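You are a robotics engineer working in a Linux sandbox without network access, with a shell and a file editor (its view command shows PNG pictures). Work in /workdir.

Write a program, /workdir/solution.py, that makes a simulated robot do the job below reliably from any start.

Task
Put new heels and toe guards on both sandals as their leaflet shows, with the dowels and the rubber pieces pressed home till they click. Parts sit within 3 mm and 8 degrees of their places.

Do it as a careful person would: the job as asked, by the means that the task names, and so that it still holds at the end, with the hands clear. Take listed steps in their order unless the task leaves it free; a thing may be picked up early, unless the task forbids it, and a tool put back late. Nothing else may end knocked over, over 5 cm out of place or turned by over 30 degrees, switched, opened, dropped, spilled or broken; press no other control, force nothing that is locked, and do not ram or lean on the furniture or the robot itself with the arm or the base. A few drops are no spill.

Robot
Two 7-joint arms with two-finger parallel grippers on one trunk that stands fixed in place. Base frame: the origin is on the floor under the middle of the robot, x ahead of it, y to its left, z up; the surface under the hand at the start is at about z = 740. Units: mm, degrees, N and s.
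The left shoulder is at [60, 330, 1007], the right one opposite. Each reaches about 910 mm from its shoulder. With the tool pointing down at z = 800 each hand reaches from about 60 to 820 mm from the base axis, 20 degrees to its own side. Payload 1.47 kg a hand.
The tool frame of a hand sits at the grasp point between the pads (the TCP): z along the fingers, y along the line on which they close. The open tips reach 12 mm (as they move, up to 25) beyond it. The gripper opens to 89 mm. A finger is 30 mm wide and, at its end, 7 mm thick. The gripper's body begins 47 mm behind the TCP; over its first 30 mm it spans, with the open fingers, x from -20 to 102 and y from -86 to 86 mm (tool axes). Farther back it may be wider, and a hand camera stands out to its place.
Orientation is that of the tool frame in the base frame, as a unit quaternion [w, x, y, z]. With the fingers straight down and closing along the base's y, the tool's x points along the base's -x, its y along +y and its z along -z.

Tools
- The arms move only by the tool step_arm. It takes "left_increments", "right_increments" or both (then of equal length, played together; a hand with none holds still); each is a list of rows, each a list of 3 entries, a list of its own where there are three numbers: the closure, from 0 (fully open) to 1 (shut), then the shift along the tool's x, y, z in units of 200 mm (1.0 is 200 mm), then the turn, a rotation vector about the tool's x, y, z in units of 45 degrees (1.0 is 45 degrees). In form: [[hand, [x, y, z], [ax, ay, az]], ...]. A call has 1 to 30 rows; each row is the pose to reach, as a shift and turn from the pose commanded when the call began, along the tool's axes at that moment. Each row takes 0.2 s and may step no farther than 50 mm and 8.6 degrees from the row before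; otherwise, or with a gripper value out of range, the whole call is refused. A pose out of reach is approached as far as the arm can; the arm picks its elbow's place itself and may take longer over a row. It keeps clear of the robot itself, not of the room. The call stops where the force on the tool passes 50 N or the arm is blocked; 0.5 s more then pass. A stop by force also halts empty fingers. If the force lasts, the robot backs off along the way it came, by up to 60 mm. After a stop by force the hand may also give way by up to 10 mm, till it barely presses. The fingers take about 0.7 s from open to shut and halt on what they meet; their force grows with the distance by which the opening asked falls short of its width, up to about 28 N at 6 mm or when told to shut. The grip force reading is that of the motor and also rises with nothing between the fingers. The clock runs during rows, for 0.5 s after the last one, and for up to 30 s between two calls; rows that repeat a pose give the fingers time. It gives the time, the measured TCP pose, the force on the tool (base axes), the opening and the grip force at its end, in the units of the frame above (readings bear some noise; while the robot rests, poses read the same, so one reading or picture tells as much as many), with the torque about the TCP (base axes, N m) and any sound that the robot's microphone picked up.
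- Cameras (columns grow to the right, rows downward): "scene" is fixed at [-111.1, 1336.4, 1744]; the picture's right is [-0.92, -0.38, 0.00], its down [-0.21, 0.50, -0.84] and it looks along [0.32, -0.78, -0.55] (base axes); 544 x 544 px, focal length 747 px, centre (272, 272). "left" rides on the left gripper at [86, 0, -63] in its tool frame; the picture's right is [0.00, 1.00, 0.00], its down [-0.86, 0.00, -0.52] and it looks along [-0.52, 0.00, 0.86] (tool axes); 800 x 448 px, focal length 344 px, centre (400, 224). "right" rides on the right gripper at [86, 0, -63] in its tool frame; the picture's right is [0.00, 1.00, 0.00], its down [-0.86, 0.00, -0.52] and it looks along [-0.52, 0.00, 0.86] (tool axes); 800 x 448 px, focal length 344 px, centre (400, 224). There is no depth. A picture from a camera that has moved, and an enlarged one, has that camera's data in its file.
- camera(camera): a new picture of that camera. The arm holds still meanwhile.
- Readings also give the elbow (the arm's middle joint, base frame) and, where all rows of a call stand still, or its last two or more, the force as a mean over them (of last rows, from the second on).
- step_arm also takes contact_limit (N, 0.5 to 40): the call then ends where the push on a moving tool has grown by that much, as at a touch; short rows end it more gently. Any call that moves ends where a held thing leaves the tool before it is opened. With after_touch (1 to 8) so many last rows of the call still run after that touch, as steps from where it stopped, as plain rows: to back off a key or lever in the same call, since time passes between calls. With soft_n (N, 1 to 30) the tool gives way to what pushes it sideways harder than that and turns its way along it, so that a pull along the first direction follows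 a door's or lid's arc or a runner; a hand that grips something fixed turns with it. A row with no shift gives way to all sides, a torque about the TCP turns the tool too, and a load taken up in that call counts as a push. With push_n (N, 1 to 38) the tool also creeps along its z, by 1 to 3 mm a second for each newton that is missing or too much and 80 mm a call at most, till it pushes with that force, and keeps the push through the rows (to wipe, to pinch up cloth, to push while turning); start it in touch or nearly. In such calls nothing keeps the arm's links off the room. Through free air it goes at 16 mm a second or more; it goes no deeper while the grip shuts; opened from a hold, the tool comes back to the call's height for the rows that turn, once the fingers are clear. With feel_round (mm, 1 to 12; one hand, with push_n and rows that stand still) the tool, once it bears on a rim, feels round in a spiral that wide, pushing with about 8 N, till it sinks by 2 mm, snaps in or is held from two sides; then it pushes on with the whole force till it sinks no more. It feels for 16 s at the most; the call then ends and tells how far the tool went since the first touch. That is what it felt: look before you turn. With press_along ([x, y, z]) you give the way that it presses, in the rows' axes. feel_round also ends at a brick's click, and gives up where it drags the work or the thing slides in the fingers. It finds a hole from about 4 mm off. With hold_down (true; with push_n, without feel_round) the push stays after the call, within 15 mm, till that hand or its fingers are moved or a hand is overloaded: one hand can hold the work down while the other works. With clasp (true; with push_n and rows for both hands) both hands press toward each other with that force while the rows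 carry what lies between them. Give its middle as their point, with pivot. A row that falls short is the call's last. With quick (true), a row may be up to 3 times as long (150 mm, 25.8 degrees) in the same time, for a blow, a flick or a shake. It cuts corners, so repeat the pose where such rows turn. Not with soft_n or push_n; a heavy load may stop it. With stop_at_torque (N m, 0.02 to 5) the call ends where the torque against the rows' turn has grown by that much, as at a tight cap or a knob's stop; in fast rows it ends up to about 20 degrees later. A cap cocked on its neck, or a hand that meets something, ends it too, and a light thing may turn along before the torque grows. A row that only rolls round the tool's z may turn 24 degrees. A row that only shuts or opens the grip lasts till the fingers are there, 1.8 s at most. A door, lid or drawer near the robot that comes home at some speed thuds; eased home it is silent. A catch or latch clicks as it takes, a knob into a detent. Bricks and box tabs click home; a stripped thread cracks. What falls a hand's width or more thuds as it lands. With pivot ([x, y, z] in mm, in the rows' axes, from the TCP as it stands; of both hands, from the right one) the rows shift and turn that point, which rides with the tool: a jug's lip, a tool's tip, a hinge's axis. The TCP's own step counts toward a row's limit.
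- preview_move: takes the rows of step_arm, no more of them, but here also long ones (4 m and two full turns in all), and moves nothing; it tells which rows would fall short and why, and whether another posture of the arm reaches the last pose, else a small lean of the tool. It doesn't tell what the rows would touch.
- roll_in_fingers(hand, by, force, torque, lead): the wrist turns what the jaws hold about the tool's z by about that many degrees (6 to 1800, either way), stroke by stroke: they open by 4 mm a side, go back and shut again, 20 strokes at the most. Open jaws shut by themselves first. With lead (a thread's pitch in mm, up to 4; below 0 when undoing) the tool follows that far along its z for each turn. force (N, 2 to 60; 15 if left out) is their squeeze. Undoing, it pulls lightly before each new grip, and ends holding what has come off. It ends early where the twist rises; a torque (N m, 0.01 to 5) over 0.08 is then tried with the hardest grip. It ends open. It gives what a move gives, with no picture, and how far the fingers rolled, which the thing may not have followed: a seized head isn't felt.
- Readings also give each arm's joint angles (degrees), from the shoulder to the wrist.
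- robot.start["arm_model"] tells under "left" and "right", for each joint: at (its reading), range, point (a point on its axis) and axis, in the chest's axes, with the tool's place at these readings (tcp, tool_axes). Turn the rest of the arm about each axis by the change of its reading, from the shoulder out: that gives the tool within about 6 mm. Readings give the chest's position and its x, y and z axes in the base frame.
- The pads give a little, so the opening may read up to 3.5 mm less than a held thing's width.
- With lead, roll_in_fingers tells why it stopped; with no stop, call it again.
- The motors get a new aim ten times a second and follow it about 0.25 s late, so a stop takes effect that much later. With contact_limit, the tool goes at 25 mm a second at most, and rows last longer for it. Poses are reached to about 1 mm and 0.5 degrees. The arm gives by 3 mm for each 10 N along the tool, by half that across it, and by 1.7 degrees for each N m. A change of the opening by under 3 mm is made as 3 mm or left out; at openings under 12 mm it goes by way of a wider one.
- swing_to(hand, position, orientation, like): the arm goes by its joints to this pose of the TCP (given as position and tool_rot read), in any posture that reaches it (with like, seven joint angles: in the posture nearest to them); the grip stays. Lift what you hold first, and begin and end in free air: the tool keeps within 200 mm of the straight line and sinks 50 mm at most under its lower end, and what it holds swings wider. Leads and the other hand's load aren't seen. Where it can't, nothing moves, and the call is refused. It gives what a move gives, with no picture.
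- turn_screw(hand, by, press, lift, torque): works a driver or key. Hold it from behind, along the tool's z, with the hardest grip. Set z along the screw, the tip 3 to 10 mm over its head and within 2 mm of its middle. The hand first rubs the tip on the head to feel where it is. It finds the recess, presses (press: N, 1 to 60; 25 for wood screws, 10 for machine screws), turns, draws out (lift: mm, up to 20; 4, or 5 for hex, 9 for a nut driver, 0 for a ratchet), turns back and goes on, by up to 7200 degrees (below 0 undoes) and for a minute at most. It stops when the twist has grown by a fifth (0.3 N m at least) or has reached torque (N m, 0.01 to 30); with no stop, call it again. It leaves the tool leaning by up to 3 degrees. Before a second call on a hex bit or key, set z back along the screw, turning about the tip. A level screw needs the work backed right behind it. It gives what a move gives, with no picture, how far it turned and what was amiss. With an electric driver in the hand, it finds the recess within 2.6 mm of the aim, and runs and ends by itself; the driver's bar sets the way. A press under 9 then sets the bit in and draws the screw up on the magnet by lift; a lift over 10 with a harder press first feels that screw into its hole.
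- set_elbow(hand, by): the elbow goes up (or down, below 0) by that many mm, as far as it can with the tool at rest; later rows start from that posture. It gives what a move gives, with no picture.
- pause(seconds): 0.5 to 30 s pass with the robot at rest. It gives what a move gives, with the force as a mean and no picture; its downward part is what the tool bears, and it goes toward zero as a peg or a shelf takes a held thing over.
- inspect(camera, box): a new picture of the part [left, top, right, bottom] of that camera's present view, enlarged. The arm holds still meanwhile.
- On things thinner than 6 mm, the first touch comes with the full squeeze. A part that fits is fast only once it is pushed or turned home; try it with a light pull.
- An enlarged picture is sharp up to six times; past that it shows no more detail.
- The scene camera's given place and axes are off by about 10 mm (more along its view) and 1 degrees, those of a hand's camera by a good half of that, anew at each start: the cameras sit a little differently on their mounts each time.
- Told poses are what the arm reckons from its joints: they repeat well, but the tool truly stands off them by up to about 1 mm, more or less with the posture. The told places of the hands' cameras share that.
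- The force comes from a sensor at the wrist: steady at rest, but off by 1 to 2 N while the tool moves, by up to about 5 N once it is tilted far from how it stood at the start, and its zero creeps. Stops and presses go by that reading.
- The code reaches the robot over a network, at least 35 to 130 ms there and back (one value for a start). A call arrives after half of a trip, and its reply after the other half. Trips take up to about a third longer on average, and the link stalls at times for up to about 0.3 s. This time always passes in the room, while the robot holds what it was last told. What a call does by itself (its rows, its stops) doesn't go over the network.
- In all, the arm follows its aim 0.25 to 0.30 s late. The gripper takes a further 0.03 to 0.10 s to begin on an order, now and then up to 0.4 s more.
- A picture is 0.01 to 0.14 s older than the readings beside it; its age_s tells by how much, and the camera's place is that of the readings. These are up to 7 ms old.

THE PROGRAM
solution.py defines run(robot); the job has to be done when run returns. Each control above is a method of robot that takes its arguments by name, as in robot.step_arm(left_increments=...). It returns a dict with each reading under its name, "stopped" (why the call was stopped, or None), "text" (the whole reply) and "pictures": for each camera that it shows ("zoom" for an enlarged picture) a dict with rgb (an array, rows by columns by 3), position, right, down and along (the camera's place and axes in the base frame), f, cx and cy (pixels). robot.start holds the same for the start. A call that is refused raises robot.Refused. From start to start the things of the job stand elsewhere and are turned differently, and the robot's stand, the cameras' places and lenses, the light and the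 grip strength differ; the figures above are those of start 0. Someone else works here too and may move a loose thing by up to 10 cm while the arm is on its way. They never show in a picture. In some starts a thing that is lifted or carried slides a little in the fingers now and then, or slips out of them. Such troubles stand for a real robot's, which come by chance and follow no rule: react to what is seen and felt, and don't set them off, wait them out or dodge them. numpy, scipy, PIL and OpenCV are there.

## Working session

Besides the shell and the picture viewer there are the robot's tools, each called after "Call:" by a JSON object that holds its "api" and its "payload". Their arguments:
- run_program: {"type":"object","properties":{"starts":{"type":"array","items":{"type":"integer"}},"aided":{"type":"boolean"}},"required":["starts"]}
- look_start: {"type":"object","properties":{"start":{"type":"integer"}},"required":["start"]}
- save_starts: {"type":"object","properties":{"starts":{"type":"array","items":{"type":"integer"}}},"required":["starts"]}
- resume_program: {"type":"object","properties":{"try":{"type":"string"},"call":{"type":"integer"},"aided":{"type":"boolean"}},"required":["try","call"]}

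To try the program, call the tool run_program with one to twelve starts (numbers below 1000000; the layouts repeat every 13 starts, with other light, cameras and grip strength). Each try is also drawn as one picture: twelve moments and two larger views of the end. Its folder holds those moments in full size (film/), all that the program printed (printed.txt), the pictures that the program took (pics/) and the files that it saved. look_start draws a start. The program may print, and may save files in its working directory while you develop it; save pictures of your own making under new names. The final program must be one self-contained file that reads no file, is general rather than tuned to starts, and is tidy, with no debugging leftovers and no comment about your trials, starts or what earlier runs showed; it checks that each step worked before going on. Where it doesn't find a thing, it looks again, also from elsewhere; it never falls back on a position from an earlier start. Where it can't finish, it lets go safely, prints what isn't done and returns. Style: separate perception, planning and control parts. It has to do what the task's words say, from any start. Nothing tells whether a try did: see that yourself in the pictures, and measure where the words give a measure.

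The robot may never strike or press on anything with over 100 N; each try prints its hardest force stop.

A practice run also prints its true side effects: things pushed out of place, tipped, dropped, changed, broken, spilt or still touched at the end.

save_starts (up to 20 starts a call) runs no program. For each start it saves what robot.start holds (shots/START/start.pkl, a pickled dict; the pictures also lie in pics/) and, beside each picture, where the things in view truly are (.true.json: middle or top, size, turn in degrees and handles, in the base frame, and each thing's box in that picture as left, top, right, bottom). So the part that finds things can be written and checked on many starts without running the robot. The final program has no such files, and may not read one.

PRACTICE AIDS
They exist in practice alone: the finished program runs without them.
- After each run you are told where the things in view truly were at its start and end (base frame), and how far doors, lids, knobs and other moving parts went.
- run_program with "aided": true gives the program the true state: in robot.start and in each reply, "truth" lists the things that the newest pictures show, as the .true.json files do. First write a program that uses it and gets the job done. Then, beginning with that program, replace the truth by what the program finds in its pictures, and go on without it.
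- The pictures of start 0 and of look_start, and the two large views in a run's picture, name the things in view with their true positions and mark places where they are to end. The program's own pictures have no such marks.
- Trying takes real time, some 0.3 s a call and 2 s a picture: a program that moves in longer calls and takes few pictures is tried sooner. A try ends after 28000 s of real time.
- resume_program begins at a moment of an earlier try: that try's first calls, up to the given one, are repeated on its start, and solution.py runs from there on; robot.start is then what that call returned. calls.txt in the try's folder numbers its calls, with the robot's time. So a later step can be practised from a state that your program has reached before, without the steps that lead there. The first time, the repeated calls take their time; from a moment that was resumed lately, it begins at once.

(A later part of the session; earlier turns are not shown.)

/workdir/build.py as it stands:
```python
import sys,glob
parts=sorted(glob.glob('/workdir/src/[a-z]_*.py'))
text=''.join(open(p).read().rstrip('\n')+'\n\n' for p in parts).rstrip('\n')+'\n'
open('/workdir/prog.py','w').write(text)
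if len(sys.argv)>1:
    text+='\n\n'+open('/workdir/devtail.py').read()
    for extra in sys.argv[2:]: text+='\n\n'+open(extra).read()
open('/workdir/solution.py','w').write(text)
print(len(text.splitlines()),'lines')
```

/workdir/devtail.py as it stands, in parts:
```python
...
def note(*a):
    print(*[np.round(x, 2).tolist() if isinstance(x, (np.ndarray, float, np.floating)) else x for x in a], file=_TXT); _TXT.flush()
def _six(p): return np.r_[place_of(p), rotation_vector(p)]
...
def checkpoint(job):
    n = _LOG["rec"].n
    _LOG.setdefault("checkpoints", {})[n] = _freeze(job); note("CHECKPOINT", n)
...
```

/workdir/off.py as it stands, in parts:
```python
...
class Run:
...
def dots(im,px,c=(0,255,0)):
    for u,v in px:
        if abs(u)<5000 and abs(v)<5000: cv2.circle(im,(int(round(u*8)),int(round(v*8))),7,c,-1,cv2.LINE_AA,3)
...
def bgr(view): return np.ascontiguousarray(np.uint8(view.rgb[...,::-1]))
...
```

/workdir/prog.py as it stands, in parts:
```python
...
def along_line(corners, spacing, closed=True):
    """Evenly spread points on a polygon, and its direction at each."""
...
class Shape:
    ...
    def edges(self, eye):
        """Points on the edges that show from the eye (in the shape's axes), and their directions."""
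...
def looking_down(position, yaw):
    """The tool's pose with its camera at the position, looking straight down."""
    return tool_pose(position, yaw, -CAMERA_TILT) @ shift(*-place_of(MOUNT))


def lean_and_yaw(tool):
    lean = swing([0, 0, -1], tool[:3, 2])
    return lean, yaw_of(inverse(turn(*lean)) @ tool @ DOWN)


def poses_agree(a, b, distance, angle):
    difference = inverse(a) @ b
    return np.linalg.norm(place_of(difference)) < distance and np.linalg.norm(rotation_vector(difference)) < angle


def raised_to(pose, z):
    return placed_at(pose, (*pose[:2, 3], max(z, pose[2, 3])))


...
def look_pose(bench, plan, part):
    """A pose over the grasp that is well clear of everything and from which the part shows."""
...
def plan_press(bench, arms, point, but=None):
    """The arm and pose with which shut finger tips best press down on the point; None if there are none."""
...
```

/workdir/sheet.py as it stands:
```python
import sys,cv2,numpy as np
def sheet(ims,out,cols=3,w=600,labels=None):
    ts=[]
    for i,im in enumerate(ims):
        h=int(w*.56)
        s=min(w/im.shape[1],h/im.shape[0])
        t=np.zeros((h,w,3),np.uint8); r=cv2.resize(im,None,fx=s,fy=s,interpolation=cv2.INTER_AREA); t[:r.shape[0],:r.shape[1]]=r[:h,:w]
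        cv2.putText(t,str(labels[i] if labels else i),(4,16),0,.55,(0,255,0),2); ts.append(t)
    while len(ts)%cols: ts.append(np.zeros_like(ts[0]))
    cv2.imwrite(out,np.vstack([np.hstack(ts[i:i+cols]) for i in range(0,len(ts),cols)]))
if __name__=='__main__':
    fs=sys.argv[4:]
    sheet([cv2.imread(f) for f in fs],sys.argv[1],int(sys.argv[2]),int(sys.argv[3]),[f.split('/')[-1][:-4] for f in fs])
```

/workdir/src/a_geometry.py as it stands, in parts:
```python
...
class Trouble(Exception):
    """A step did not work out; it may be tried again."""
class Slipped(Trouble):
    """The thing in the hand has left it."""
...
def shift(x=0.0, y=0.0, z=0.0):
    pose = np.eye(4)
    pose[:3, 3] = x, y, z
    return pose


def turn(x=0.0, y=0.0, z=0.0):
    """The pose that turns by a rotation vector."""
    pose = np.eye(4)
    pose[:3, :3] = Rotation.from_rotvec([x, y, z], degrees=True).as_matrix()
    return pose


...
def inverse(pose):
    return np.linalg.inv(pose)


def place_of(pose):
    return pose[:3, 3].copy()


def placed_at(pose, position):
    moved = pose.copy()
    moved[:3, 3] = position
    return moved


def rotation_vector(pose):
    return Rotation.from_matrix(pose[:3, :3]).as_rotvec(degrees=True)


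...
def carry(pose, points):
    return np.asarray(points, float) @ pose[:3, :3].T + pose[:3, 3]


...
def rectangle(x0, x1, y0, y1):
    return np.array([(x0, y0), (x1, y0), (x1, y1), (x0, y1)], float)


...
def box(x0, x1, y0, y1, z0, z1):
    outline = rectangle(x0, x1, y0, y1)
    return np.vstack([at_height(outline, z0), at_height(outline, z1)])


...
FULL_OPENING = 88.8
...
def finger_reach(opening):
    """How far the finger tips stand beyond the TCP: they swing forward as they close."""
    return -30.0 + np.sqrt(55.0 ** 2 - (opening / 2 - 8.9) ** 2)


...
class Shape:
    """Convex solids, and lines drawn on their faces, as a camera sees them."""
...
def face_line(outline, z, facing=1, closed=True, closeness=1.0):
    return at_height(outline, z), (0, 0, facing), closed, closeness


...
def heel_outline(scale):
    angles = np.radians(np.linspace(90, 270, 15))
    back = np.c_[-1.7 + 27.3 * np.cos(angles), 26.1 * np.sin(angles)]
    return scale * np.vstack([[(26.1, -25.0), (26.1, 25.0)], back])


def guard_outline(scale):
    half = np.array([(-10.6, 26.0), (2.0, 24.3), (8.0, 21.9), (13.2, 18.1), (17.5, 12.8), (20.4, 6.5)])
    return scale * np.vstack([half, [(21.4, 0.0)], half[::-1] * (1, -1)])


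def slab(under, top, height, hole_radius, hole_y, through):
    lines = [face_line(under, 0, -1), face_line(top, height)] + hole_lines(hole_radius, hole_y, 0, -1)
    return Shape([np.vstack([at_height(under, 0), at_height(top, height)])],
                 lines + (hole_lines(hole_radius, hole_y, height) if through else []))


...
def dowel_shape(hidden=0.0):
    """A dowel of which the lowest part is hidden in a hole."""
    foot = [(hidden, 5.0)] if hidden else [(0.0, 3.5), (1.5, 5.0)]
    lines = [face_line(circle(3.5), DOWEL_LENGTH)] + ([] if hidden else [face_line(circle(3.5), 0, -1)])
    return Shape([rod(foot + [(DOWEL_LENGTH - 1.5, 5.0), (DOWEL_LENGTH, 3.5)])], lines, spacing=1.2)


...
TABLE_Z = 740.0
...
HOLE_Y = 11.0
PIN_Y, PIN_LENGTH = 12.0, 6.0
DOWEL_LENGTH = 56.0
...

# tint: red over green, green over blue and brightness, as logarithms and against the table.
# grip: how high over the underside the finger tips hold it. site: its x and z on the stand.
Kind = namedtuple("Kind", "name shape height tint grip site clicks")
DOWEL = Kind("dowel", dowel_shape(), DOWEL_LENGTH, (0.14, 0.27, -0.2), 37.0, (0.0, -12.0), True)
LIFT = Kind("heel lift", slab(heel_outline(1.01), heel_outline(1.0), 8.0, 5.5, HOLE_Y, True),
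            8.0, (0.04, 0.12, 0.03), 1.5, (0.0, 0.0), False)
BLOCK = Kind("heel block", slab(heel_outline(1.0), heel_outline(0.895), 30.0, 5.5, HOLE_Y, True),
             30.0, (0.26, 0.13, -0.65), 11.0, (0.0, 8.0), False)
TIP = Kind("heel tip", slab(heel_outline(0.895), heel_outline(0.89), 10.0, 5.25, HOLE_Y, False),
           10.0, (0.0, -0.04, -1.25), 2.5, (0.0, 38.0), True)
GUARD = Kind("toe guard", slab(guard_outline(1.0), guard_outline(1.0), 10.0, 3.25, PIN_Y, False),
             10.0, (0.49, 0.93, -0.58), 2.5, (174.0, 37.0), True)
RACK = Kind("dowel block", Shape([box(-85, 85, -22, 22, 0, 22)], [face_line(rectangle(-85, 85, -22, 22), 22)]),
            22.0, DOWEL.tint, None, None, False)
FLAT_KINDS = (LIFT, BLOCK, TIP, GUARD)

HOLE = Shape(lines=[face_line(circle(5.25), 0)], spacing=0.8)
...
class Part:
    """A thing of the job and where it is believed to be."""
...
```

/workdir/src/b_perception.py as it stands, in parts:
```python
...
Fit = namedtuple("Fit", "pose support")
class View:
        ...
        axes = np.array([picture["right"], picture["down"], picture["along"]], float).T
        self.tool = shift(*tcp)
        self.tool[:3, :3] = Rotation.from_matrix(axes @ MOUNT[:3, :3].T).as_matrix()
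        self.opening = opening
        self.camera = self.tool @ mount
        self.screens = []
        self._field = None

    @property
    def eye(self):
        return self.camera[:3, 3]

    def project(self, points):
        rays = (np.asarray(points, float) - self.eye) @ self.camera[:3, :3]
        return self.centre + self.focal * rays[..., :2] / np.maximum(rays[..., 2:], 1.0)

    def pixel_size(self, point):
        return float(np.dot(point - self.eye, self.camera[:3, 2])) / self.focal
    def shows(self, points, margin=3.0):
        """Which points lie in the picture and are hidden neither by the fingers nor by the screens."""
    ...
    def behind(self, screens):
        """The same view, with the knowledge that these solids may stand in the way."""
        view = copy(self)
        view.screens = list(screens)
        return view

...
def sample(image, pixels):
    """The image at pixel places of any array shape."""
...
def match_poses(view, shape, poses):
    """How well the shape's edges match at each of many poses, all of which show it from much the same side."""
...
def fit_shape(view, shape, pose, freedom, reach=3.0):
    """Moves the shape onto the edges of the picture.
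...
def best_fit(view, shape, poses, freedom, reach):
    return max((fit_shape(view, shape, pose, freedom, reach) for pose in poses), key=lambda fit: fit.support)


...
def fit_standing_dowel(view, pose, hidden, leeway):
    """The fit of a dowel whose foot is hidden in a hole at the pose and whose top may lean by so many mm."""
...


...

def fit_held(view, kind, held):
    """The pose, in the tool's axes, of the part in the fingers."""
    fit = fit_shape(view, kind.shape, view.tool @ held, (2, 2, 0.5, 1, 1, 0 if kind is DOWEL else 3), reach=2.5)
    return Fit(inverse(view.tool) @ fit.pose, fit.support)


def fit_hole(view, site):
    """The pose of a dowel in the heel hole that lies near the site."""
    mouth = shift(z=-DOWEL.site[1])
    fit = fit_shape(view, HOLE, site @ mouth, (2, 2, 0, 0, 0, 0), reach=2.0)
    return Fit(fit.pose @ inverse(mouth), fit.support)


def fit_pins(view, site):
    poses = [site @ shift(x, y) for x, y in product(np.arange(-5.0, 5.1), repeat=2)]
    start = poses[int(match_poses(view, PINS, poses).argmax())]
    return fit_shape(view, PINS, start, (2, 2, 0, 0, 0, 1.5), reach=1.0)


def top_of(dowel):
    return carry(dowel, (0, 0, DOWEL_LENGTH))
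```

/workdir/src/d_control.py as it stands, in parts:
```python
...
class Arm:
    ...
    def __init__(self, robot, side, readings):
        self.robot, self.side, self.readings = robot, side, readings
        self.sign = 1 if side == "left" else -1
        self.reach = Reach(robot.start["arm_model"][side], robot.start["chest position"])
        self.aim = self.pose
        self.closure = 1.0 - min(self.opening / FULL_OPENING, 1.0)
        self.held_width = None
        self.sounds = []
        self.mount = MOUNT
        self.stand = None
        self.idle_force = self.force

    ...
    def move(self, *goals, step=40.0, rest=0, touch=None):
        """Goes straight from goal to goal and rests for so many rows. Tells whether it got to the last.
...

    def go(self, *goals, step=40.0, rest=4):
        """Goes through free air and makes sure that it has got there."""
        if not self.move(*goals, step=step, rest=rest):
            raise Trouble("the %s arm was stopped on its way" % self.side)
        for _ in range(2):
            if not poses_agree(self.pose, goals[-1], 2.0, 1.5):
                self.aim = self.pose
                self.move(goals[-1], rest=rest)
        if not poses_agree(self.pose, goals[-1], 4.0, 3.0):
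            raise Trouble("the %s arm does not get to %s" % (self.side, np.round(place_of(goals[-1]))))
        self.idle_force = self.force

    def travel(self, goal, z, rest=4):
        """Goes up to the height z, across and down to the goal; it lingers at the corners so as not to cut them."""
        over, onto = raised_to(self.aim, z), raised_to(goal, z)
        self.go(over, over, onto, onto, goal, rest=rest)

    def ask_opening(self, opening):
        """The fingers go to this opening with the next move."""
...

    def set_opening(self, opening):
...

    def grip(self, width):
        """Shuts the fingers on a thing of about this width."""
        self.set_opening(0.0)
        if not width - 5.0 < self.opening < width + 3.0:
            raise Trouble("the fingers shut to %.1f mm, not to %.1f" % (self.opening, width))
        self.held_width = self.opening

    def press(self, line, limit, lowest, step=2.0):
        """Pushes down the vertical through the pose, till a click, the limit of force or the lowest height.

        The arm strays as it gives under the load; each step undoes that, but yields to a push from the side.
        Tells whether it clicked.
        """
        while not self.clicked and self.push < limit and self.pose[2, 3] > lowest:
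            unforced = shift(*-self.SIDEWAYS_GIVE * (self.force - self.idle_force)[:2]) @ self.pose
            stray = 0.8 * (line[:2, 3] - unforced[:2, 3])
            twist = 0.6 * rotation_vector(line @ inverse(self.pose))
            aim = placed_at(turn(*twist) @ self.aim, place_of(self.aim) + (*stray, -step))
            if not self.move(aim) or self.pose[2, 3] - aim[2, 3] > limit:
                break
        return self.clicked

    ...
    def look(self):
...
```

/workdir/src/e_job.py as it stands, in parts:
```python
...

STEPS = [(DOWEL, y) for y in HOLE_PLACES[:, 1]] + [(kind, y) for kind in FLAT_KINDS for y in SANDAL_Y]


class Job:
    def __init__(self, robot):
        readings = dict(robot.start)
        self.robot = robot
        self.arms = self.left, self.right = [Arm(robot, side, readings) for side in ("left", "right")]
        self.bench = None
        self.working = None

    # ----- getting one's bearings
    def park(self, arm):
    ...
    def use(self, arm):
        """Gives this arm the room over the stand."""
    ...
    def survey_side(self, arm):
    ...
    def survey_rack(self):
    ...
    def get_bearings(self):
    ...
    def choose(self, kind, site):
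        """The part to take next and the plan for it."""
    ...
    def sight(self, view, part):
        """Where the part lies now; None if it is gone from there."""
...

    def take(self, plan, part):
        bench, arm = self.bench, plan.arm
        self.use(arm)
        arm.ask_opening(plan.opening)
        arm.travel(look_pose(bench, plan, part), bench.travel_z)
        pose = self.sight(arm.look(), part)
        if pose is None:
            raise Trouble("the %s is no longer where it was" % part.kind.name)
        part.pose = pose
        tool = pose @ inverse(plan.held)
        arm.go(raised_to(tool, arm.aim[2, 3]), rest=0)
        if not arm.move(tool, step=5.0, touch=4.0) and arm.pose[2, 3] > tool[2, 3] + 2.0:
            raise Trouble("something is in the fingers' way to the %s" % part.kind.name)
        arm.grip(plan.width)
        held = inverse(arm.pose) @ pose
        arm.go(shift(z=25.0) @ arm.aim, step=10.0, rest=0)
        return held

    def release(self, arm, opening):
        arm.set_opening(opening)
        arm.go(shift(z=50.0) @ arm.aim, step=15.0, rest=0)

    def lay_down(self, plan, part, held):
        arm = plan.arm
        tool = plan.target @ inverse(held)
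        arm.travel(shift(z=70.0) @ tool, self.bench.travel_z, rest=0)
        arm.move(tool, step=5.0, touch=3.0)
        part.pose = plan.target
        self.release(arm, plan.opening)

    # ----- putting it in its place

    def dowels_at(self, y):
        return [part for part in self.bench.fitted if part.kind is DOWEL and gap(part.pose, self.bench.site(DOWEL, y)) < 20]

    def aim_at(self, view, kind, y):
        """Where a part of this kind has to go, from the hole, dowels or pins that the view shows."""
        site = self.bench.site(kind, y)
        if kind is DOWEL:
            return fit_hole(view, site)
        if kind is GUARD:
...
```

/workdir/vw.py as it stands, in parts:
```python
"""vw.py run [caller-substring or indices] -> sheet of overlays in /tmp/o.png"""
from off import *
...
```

```bash
cd /workdir && python3 - <<'E'
p='src/a_geometry.py'; s=open(p).read()
old=s[s.index('# tint: red over green'):s.index('FLAT_KINDS =')]
new='''# tint: red over green, green over blue and brightness, as logarithms and against the table.
# grip: how high over the underside the finger tips hold it. site: its x and z on the stand.
# entry: how high over its site it meets its hole, dowels or pins.
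Kind = namedtuple("Kind", "name shape height tint grip site entry clicks")
DOWEL = Kind("dowel", dowel_shape(), DOWEL_LENGTH, (0.14, 0.27, -0.2), 37.0, (0.0, -12.0), 12.0, True)
LIFT = Kind("heel lift", slab(heel_outline(1.01), heel_outline(1.0), 8.0, 5.5, HOLE_Y, True),
            8.0, (0.04, 0.12, 0.03), 1.5, (0.0, 0.0), 44.0, False)
BLOCK = Kind("heel block", slab(heel_outline(1.0), heel_outline(0.895), 30.0, 5.5, HOLE_Y, True),
             30.0, (0.26, 0.13, -0.65), 11.0, (0.0, 8.0), 36.0, False)
TIP = Kind("heel tip", slab(heel_outline(0.895), heel_outline(0.89), 10.0, 5.25, HOLE_Y, False),
           10.0, (0.0, -0.04, -1.25), 2.5, (0.0, 38.0), 6.0, True)
GUARD = Kind("toe guard", slab(guard_outline(1.0), guard_outline(1.0), 10.0, 3.25, PIN_Y, False),
             10.0, (0.49, 0.93, -0.58), 2.5, (174.0, 37.5), PIN_LENGTH, True)
RACK = Kind("dowel block", Shape([box(-85, 85, -22, 22, 0, 22)], [face_line(rectangle(-85, 85, -22, 22), 22)]),
            22.0, DOWEL.tint, None, None, None, False)
'''
s=s.replace(old,new); open(p,'w').write(s)

p='src/b_perception.py'; s=open(p).read()
old=s[s.index('def fit_held'):s.index('def fit_hole')]
new='''def fit_held(view, kind, held):
    """The pose, in the tool's axes, of the part in the fingers; it may have slid or turned between the pads."""
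    pads = shift(z=finger_reach(view.opening) - 5.0)
    slides = list(product(np.arange(-12.0, 12.1, 2.0), np.arange(-6.0, 12.1, 2.0)))
    peaks = []
    for angle in np.arange(-27.0, 27.1, 3.0):
        turned = pads @ turn(y=angle) @ inverse(pads) @ held
        poses = [view.tool @ shift(x, 0, z) @ turned for x, z in slides]
        scores = match_poses(view, kind.shape, poses)
        peaks.append((scores.max(), poses[int(scores.argmax())]))
    spin = 0 if kind is DOWEL else 3
    unmoved = fit_shape(view, kind.shape, view.tool @ held, (2, 2, 0.5, 1, 1, spin), reach=2.5)
    starts = [pose for _, pose in sorted(peaks, key=lambda peak: -peak[0])[:4]]
    moved = best_fit(view, kind.shape, starts, (2, 2, 2, 3, 3, spin), reach=1.5)
    note("INHAND", _six(inverse(view.tool @ held) @ unmoved.pose), unmoved.support, _six(inverse(view.tool @ held) @ moved.pose), moved.support)
    fit = moved if moved.support > unmoved.support + 0.05 else unmoved
    return Fit(inverse(view.tool) @ fit.pose, fit.support)


'''
s=s.replace(old,new)
s=s.replace('''def top_of(dowel):''','''def fit_on_site(view, kind, site):
    """The fit of a part that should sit at the site, but may stand proud of it."""
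    if kind is DOWEL:
        return fit_standing_dowel(view, site, kind.entry, 5.0)
    poses = [site @ shift(x, y, z) @ turn(z=yaw) for z in np.arange(0.0, kind.entry + 0.1, 2.0)
             for x, y, yaw in product((-1.5, 0, 1.5), (-1.5, 0, 1.5), (-4, 0, 4))]
    starts = [site, poses[int(match_poses(view, kind.shape, poses).argmax())]]
    return best_fit(view, kind.shape, starts, (2, 2, 1.5, 2, 2, 4), reach=2.0)


def top_of(dowel):''')
open(p,'w').write(s)

p='src/d_control.py'; s=open(p).read()
old=s[s.index('    def go(self'):s.index('    def travel(')]
new='''    def go(self, *goals, step=40.0, rest=4):
        """Goes through free air and makes sure that it has got there."""
        for _ in range(3):
            if not self.move(*goals, step=step, rest=rest) or np.linalg.norm(self.force - self.idle_force) > 6.0:
                raise Trouble("the %s hand met something on its way" % self.side)
            if poses_agree(self.pose, goals[-1], 2.0, 1.5):
                break
            self.aim, goals = self.pose, goals[-1:]
        if not poses_agree(self.pose, goals[-1], 4.0, 3.0):
            raise Trouble("the %s hand does not get to %s" % (self.side, np.round(place_of(goals[-1]))))
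        self.idle_force = self.force

'''
s=s.replace(old,new)
old=s[s.index('    def press(self'):s.index('    @property\n    def clicked')]
new='''    def _lower(self, line, step):
        """One step down the vertical through the pose. Tells whether the arm could follow.

        The arm strays as it gives under a load; the step undoes that, but yields to a push from the side.
        """
        unforced = shift(*-self.SIDEWAYS_GIVE * (self.force - self.idle_force)[:2]) @ self.pose
        stray = 0.8 * (line[:2, 3] - unforced[:2, 3])
        twist = 0.6 * rotation_vector(line @ inverse(self.pose))
        aim = placed_at(turn(*twist) @ self.aim, place_of(self.aim) + (*stray, -step))
        return self.move(aim) and self.pose[2, 3] - aim[2, 3] < 5.0 + 1.2 * self.push

    def press(self, line, limit, depth, step=2.0):
        """Pushes down the vertical through the pose, till a click, the limit of force or that depth under it."""
        while not self.clicked and self.push < limit and self.height_over(line) > -depth:
            if not self._lower(line, step):
                return
        if self.clicked and self.push < limit:
            self._lower(line, 2.0)

    def height_over(self, pose):
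        return self.pose[2, 3] - pose[2, 3]

    def ease(self, line):
        """Takes the load off, on the vertical through the pose."""
        self.move(placed_at(line, (*line[:2, 3], self.pose[2, 3] + 0.3)), step=4.0, rest=1)

    def rise(self, by):
        """Goes straight up from wherever it is, whatever it has touched."""
        self.move(shift(z=by) @ self.pose, step=12.0)
        self.idle_force = self.force

'''
s=s.replace(old,new); open(p,'w').write(s)

p='src/e_job.py'; s=open(p).read()
old=s[s.index('    def take(self'):]
new='''    def take(self, plan, part):
        bench, arm = self.bench, plan.arm
        self.use(arm)
        arm.ask_opening(plan.opening)
        arm.travel(look_pose(bench, plan, part), bench.travel_z)
        pose = self.sight(arm.look(), part)
        if pose is None:
            bench.loose.remove(part)
            raise Trouble("the %s is no longer where it was" % part.kind.name)
        part.pose = pose
        tool = pose @ inverse(plan.held)
        arm.go(raised_to(tool, arm.aim[2, 3]), rest=0)
        if not arm.move(tool, step=5.0, touch=4.0) and arm.height_over(tool) > 2.0:
            raise Trouble("something is in the fingers' way to the %s" % part.kind.name)
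        bench.loose.remove(part)
        arm.grip(plan.width, plan.opening)
        arm.load = Part(part.kind, inverse(arm.pose) @ pose)
        arm.go(shift(z=25.0) @ arm.aim, step=10.0, rest=0)

    def lay_down(self, arm, target):
        kind = arm.load.kind
        tool = target @ inverse(arm.load.pose)
        arm.travel(shift(z=70.0) @ tool, self.bench.travel_z, rest=0)
        arm.move(tool, step=5.0, touch=3.0)
        arm.let_go()
        self.bench.loose.append(Part(kind, target))
        arm.rise(50.0)

    # ----- putting it in its place

    def aim_at(self, view, kind, y):
        """Where a part of this kind has to enter, from the hole, dowels or pins that the view shows."""
        site = self.bench.site(kind, y)
        if kind is DOWEL:
            return fit_hole(view, site)
        if kind is GUARD:
            return fit_pins(view, site)
        hidden = DOWEL_LENGTH - kind.entry
        fits = [fit_standing_dowel(view, self.bench.site(DOWEL, y + side * HOLE_Y), hidden, 4.0) for side in (1, -1)]
        tops = [top_of(fit.pose) for fit in fits]
        note("TOPS", [carry(inverse(site), top).round(2).tolist() for top in tops], [round(f.support, 2) for f in fits])
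        across = tops[0] - tops[1]
        pose = shift(*np.mean(tops, 0)[:2], site[2, 3]) @ turn(z=np.degrees(np.arctan2(-across[0], across[1])))
        return Fit(pose, min(fit.support for fit in fits))

    def enter(self, arm, spin, y):
        """Sets the part in the fingers into its hole or onto its dowels or pins. Returns where it is headed."""
        kind = arm.load.kind
        site = self.bench.site(kind, y)
        over = self.bench.travel_z
        for nudge in NUDGES:
            tool = site @ spin @ inverse(arm.load.pose)
            back = turn(z=lean_and_yaw(tool)[1])[:3, 0] * (15.0 if kind is DOWEL else 45.0)
            stance = shift(*back) @ shift(z=DOWEL_LENGTH + 20.0 if kind is DOWEL else kind.entry + 25.0) @ tool
            arm.travel(stance, min(over, stance[2, 3] + 60.0))
            over = stance[2, 3]
            view = arm.look()
            grip = fit_held(view, kind, arm.load.pose)
            target = self.aim_at(view.behind([Part(kind, view.tool @ grip.pose).solid]), kind, y)
            note("HELD", _six(inverse(arm.load.pose) @ grip.pose), grip.support, "TARGET", _six(inverse(site) @ target.pose), target.support)
            arm.load.pose = grip.pose
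            headed = (target.pose if target.support > 0.5 else site) @ shift(*nudge)
            tool = headed @ spin @ inverse(grip.pose)
            arm.go(raised_to(tool, arm.aim[2, 3]), shift(z=kind.entry + 12.0) @ tool, step=15.0, rest=2)
            arm.sounds.clear()
            note("GOAL", _six(tool), "entry z", tool[2, 3] + kind.entry)
            inside = shift(z=kind.entry - min(kind.entry, 8.0)) @ tool
            arm.move(inside, step=3.0, touch=3.0)
            arm.press(tool, 7.0, 3.5 - kind.entry, step=1.5)
            if arm.height_over(tool) < kind.entry - 2.8:
                return headed if kind.clicks else site
            note("BLOCKED", arm.height_over(tool), arm.force - arm.idle_force)
            arm.ease(tool)
            arm.rise(15.0)
        raise Trouble("the %s does not go on" % kind.name)

    def set_on(self, arm, spin, y):
        """Puts the part in the fingers in its place and lets go. Tells whether it clicked."""
        kind = arm.load.kind
        tool = self.enter(arm, spin, y) @ spin @ inverse(arm.load.pose)
        if not kind.clicks:
            arm.move(shift(z=-2.0) @ tool, step=3.0, touch=4.0)
        arm.press(tool, 26.0 if kind.clicks else 8.0, 2.5)
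        note("END", arm.clicked, arm.height_over(tool), arm.push)
        arm.ease(tool)
        arm.let_go()
        arm.rise(55.0)
        return arm.clicked

    def inspect(self, kind, y):
        """The pose of the part that sits at its site or stands proud of it; None if there is none."""
        arm, site = self.working, self.bench.site(kind, y)
        fit = fit_on_site(arm.look(), kind, site)
        note("INSPECT", kind.name, _six(inverse(site) @ fit.pose), fit.support, carry(inverse(site) @ fit.pose, (0, 0, kind.height)))
        return fit.pose if fit.support > 0.45 else None

    def press_home(self, part):
        """Presses on the part with shut finger tips. Tells whether it clicked."""
        top = carry(part.pose, (0, 0, part.kind.height))
        arm, tool = plan_press(self.bench, sorted(self.arms, key=lambda arm: arm is not self.working), top, part)
        self.use(arm)
        arm.ask_opening(0.0)
        arm.travel(shift(z=30.0) @ tool, top[2] + 60.0)
        arm.sounds.clear()
        note("PRESS", _six(tool))
        arm.move(shift(z=-2.0) @ tool, step=3.0, touch=3.0)
        arm.press(tool, 38.0, 3.0, step=3.0)
        note("END", arm.clicked, arm.height_over(tool), arm.push)
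        arm.ease(tool)
        arm.rise(40.0)
        return arm.clicked

    def fit(self, kind, y):
        for _ in range(4):
            try:
                site = self.bench.site(kind, y)
                (plan, part), aside = self.choose(kind, site)
                note("PLAN", kind.name, y, plan.arm.side, _six(part.pose), lean_and_yaw(plan.target @ inverse(plan.held)), plan.cost, aside)
                self.take(plan, part)
                if aside:
                    self.lay_down(plan.arm, plan.target)
                    continue
                clicked = self.set_on(plan.arm, placed_at(inverse(site) @ plan.target, (0, 0, 0)), y)
                pose = self.inspect(kind, y)
                if pose is None:
                    raise Trouble("the %s is not in its place" % kind.name)
                part = Part(kind, self.bench.site(kind, y))
                self.bench.fitted.append(part)
                if kind.clicks and not clicked:
                    self.press_home(part)
                return
            except Trouble as trouble:
                note("TROUBLE", trouble)
                print(kind.name, y, trouble)
                arm = self.working
                if arm.load is not None:
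                    raise
                arm.rise(40.0)
                if isinstance(trouble, Slipped):
                    arm.ask_opening(FULL_OPENING)
                    arm.travel(looking_down((*self.bench.stand[:2, 3], TABLE_Z + 400), 0), self.bench.travel_z)
                    arm.look()
                self.survey_rack() if kind is DOWEL else self.survey_side(self.left if kind in (LIFT, BLOCK) else self.right)
        print("gave up")


def run(robot):
    job = Job(robot)
    job.get_bearings()
    for kind, y in STEPS:
        checkpoint(job)
        job.fit(kind, y)
    job.park(job.working)
'''
s=s.replace(old,new)
s=s.replace('''class Job:''','''NUDGES = ((0, 0), (0, 0), (1.3, 0), (-1.3, 0), (0, 1.3), (0, -1.3))


class Job:''').replace("SANDAL_Y]\n\n\nNUDGES","SANDAL_Y]\nNUDGES")
open(p,'w').write(s)

p='src/d_control.py'; s=open(p).read()
s=s.replace('''        self.held_width = None
        self.sounds = []''','''        self.held_width = None
        self.load = None  # the part in the fingers, with its pose in the tool's axes
        self.sounds = []''')
s=s.replace('''            self.held_width = None
            raise Slipped("it left the fingers")''','''            self.held_width = self.load = None
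            raise Slipped("it left the fingers")''')
s=s.replace('''        self.held_width = None
        self.closure =''','''        self.held_width = self.load = None
        self.closure =''')
old=s[s.index('    def grip(self'):s.index('    def _lower')]
new='''    def grip(self, width, opening):
        """Shuts the fingers on a thing of about this width, or else opens them again."""
        self.set_opening(0.0)
        found = self.opening
        if not width - 5.0 < found < width + 3.0:
            self.set_opening(opening)
            raise Trouble("the fingers shut to %.1f mm, not to %.1f" % (found, width))
        self.held_width = found

    def let_go(self):
        self.set_opening(self.opening + 10.0)

'''
s=s.replace(old,new); open(p,'w').write(s)
E
python3 build.py dev; python3 - <<'E'
import sys,time; sys.path.insert(0,'/workdir')
from off import *
P.note=lambda *a: print(*[np.round(x,2) if not isinstance(x,str) else x for x in a]); P._six=six
r=Run('014_start0')
K=[P.DOWEL]*4+[P.LIFT]*2+[P.BLOCK]*2+[P.TIP]*2+[P.GUARD]*2
for k,i in zip(K,range(17,40,2)):
    v=r.view(i); f=[f for f in r.log['fits'] if f['view']==i][0]
    t=time.time(); P.fit_held(v,k,P.inverse(v.tool)@f['start']); 
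print(time.time()-t)
E
```

```text
1481 lines
INHAND [ 0.19 -0.79 -0.47  0.33 -0.28  0.  ] 0.83 [ 2.42 -0.85 -3.93 -0.23  2.48  0.  ] 0.74
INHAND [ 1.09 -0.32  0.35  0.49  1.04  0.  ] 0.79 [-1.33 -0.43  4.19 -0.77 -2.3  -0.06] 0.7
INHAND [-0.17  0.57 -0.12  0.42 -0.04 -0.  ] 0.81 [ 0.32  0.55 -0.84  0.39  0.49 -0.  ] 0.81
INHAND [ 0.06  0.27 -0.23  0.73 -0.04  0.  ] 0.77 [ 0.4   0.3  -0.64  0.78  0.16  0.01] 0.77
INHAND [-0.93 -0.21 -0.24  0.16  0.1  -0.05] 0.87 [-0.93 -0.17 -0.27  0.2   0.12 -0.03] 0.86
INHAND [ 0.44 -0.56  0.05 -0.01  0.35 -0.02] 0.85 [ 0.44 -0.56  0.05 -0.01  0.35 -0.02] 0.85
INHAND [ 0.32 -0.11 -0.27  0.34 -0.01 -0.02] 0.91 [ 0.32 -0.1  -0.28  0.35 -0.01 -0.01] 0.91
INHAND [-0.19 -0.85 -0.03  0.25 -0.35 -0.41] 0.88 [-0.19 -0.84 -0.04  0.26 -0.35 -0.41] 0.88
INHAND [-0.26 -0.07 -0.29 -0.34  0.06 -0.17] 0.75 [ 0.4  -2.48 -2.38 -2.06  0.84 -0.99] 0.79
INHAND [ 0.09  0.86 -0.48  0.12 -1.29 -1.51] 0.61 [ 0.13  2.77 -3.36  5.88  1.38  1.37] 0.8
INHAND [ 0.61  0.76 -0.3  -0.3   0.01 -0.36] 0.82 [ 0.62  1.32 -0.96  0.76 -0.8  -0.59] 0.81
INHAND [ 0.23 -0.69 -0.41  0.14  0.13  0.06] 0.91 [ 0.23 -0.81 -0.52  0.04  0.07  0.08] 0.91
0.5418026447296143
```

```bash
cd /workdir && cat > t8.py <<'E'
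from off import *
P.note=lambda *a: None; P._six=six
r=Run('014_start0')
ims=[]
for i in (33,35):
    v=r.view(i); f=[f for f in r.log['fits'] if f['view']==i][0]
    g=P.fit_held(v,P.TIP,P.inverse(v.tool)@f['start'])
    base=np.uint8(255*(bgr(v)/255.)**.45)
    c=v.project(P.place_of(f['start'])).astype(int)
    for pose in (None,f['start'],v.tool@g.pose):
        im=cv2.resize(base,None,fx=3,fy=3,interpolation=cv2.INTER_CUBIC)
        if pose is not None:
            w=P.carry(pose,P.TIP.shape.edges(P.carry(P.inverse(pose),v.eye))[0]); dots(im,v.project(w[v.shows(w)])*3+1)
        ims.append(im[(c[1]-85)*3:(c[1]+95)*3,(c[0]-90)*3:(c[0]+90)*3])
cv2.imwrite('/tmp/o.png',np.vstack([np.hstack(ims[:3]),np.hstack(ims[3:])]))
E
python3 t8.py
```

```text
(no output)
```

View /tmp/o.png

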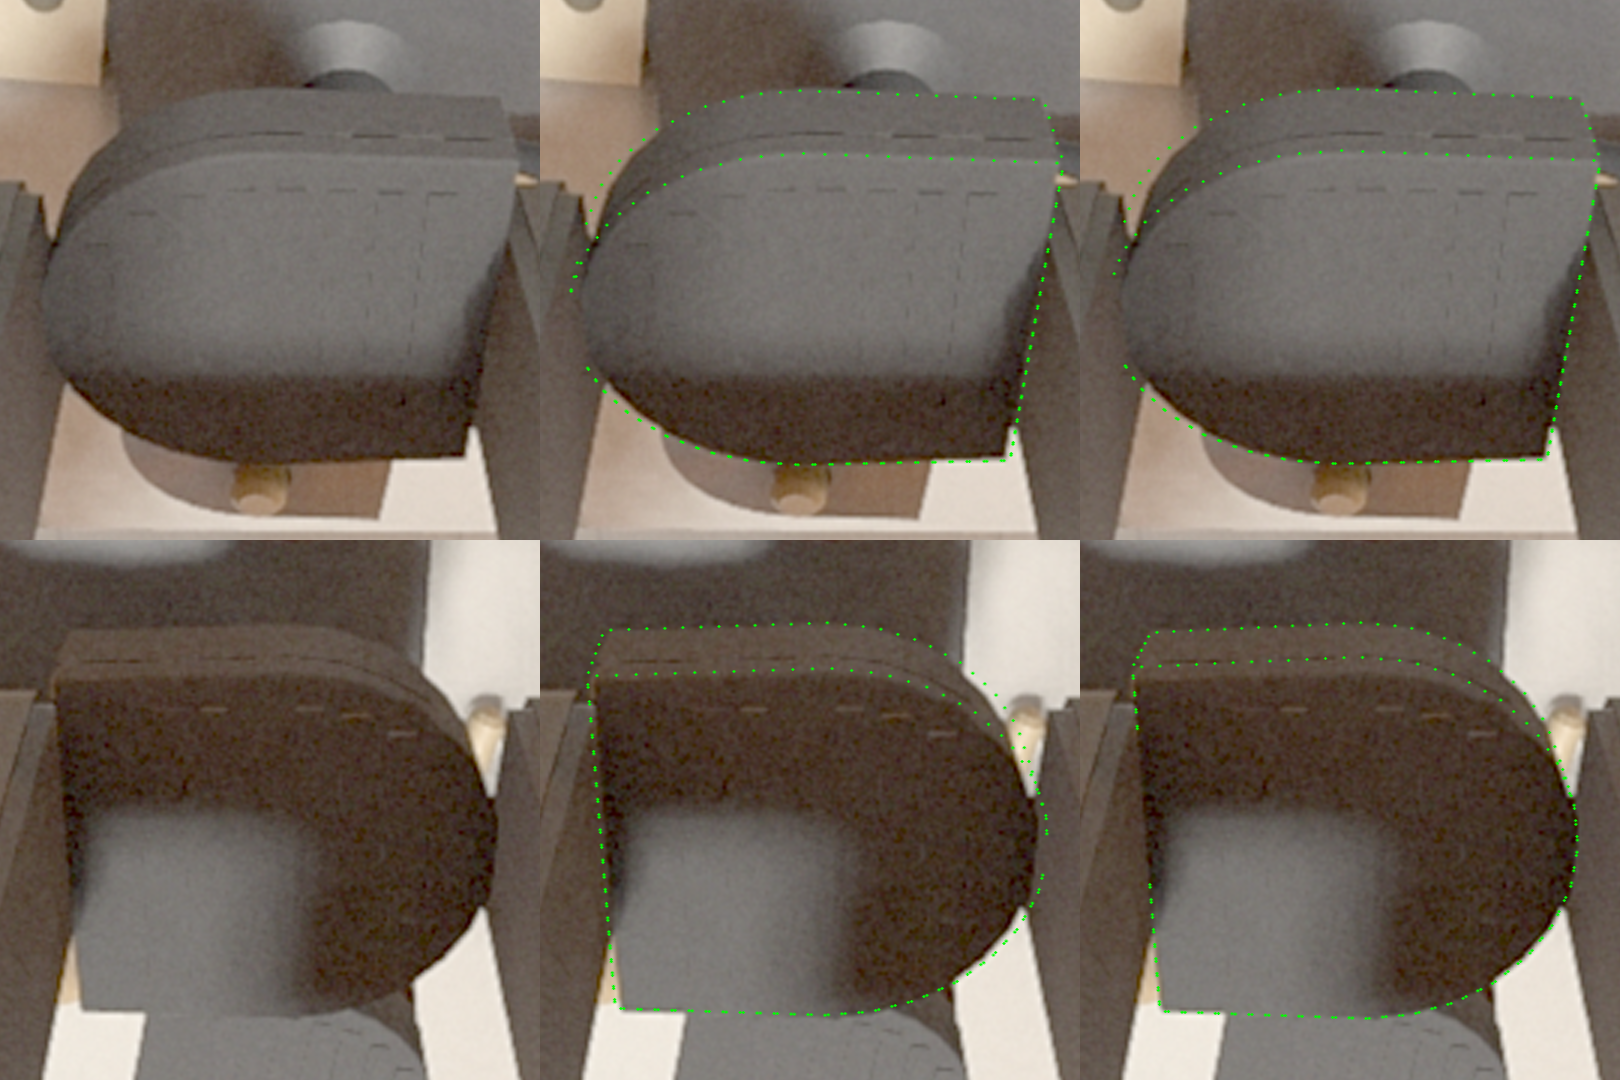

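```bash
cd /workdir && cat > t9.py <<'E'
from off import *
r=Run('014_start0')
ims=[]
def rect(v,pose,kind,z,S=8):
    g=np.arange(-33,33,1/S)+.5/S
    X,Y=np.meshgrid(g,g); pts=P.carry(pose,np.dstack([X,Y,np.full_like(X,z)]))
    im=P.sample(v.rgb,v.project(pts))[...,::-1]; im=np.ascontiguousarray(np.uint8(255*(im/255.)**.55))
    c=kind.shape.corners; o=P.along_line(c[c[:,2]==z],2.)[0]
    dots(im,(o[:,:2]+33)*S-.5)
    return im
for i,k in ((32,P.TIP),(34,P.TIP),(36,P.GUARD),(38,P.GUARD),(28,P.BLOCK),(24,P.LIFT)):
    v=r.view(i); f=max([f for f in r.log['fits'] if f['view']==i],key=lambda f:f['support'])
    ims.append(rect(v,f['pose'],k,k.height))
cv2.imwrite('/tmp/o.png',np.vstack([np.hstack(ims[:3]),np.hstack(ims[3:])]))
E
python3 t9.py
```

```text
(no output)
```

View /tmp/o.png

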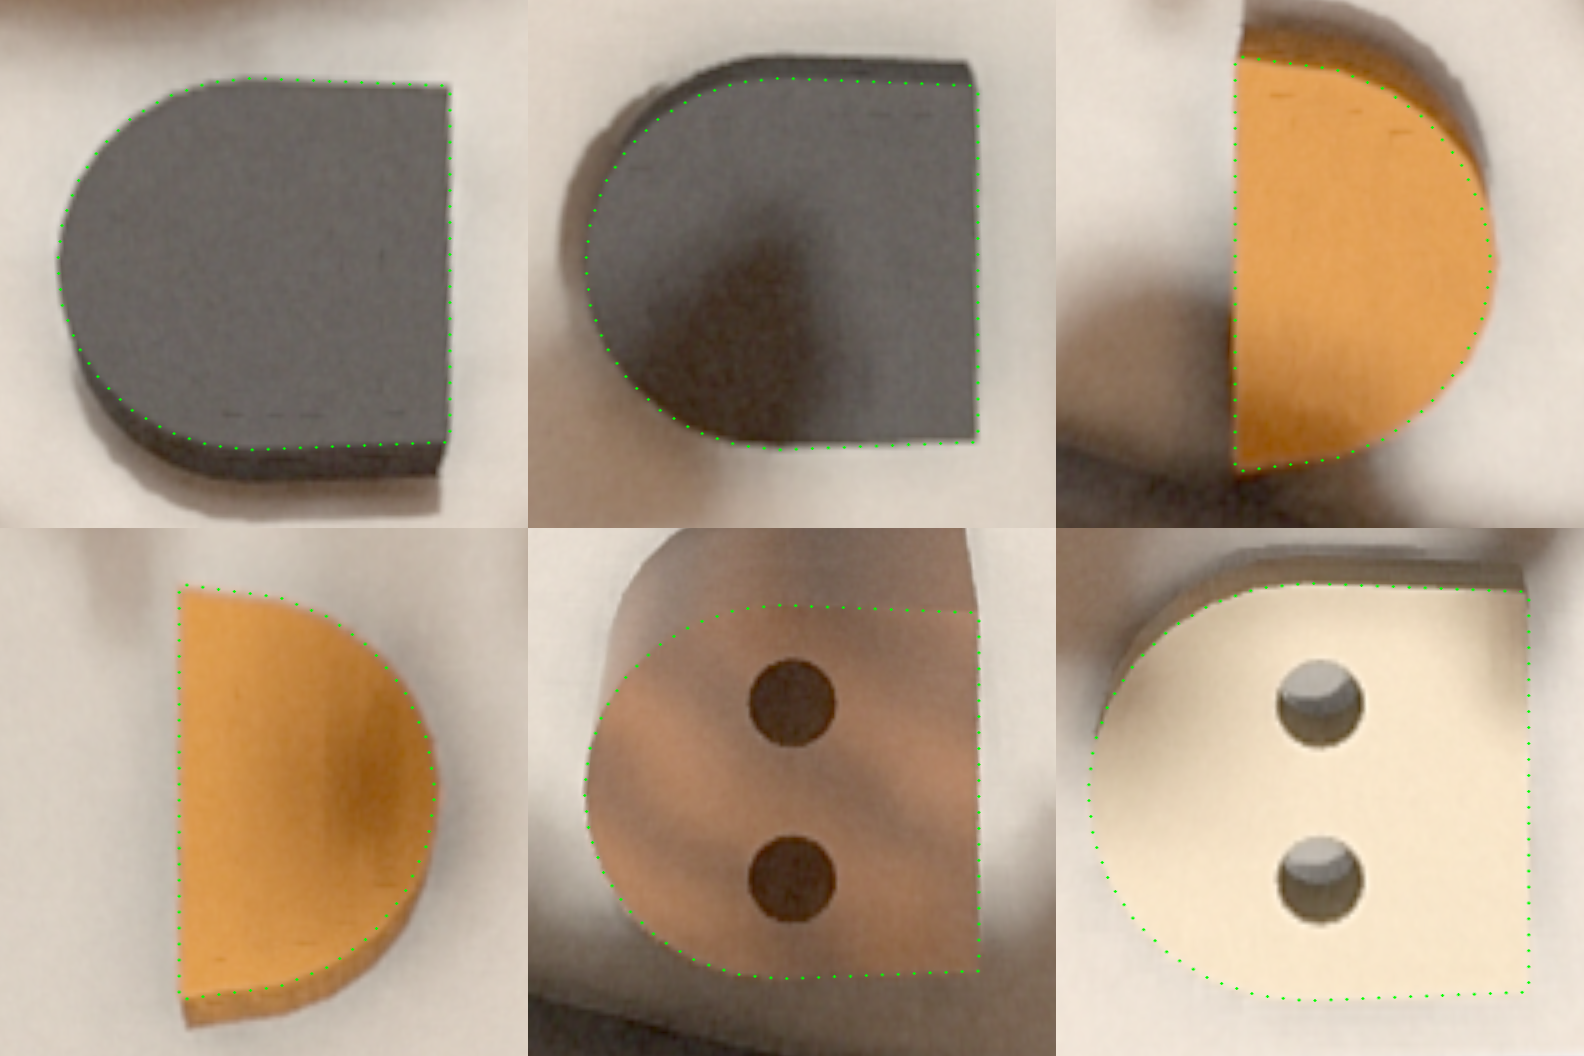

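```bash
cd /workdir && python3 - <<'E'
p='src/b_perception.py'; s=open(p).read()
s=s.replace("moved.support > unmoved.support + 0.05","moved.support > unmoved.support + (0.22 if kind is TIP else 0.08)")
open(p,'w').write(s)
p='src/a_geometry.py'; s=open(p).read()
s=s.replace("half = np.array([(-10.6, 26.0), (2.0, 24.3), (8.0, 21.9), (13.2, 18.1), (17.5, 12.8), (20.4, 6.5)])","half = np.array([(-10.6, 26.0), (2.0, 24.3), (8.0, 22.0), (13.4, 18.2), (17.9, 12.9), (20.9, 6.6)])").replace("[(21.4, 0.0)]","[(22.0, 0.0)]")
open(p,'w').write(s)
E
python3 build.py dev
```

```text
1481 lines
```

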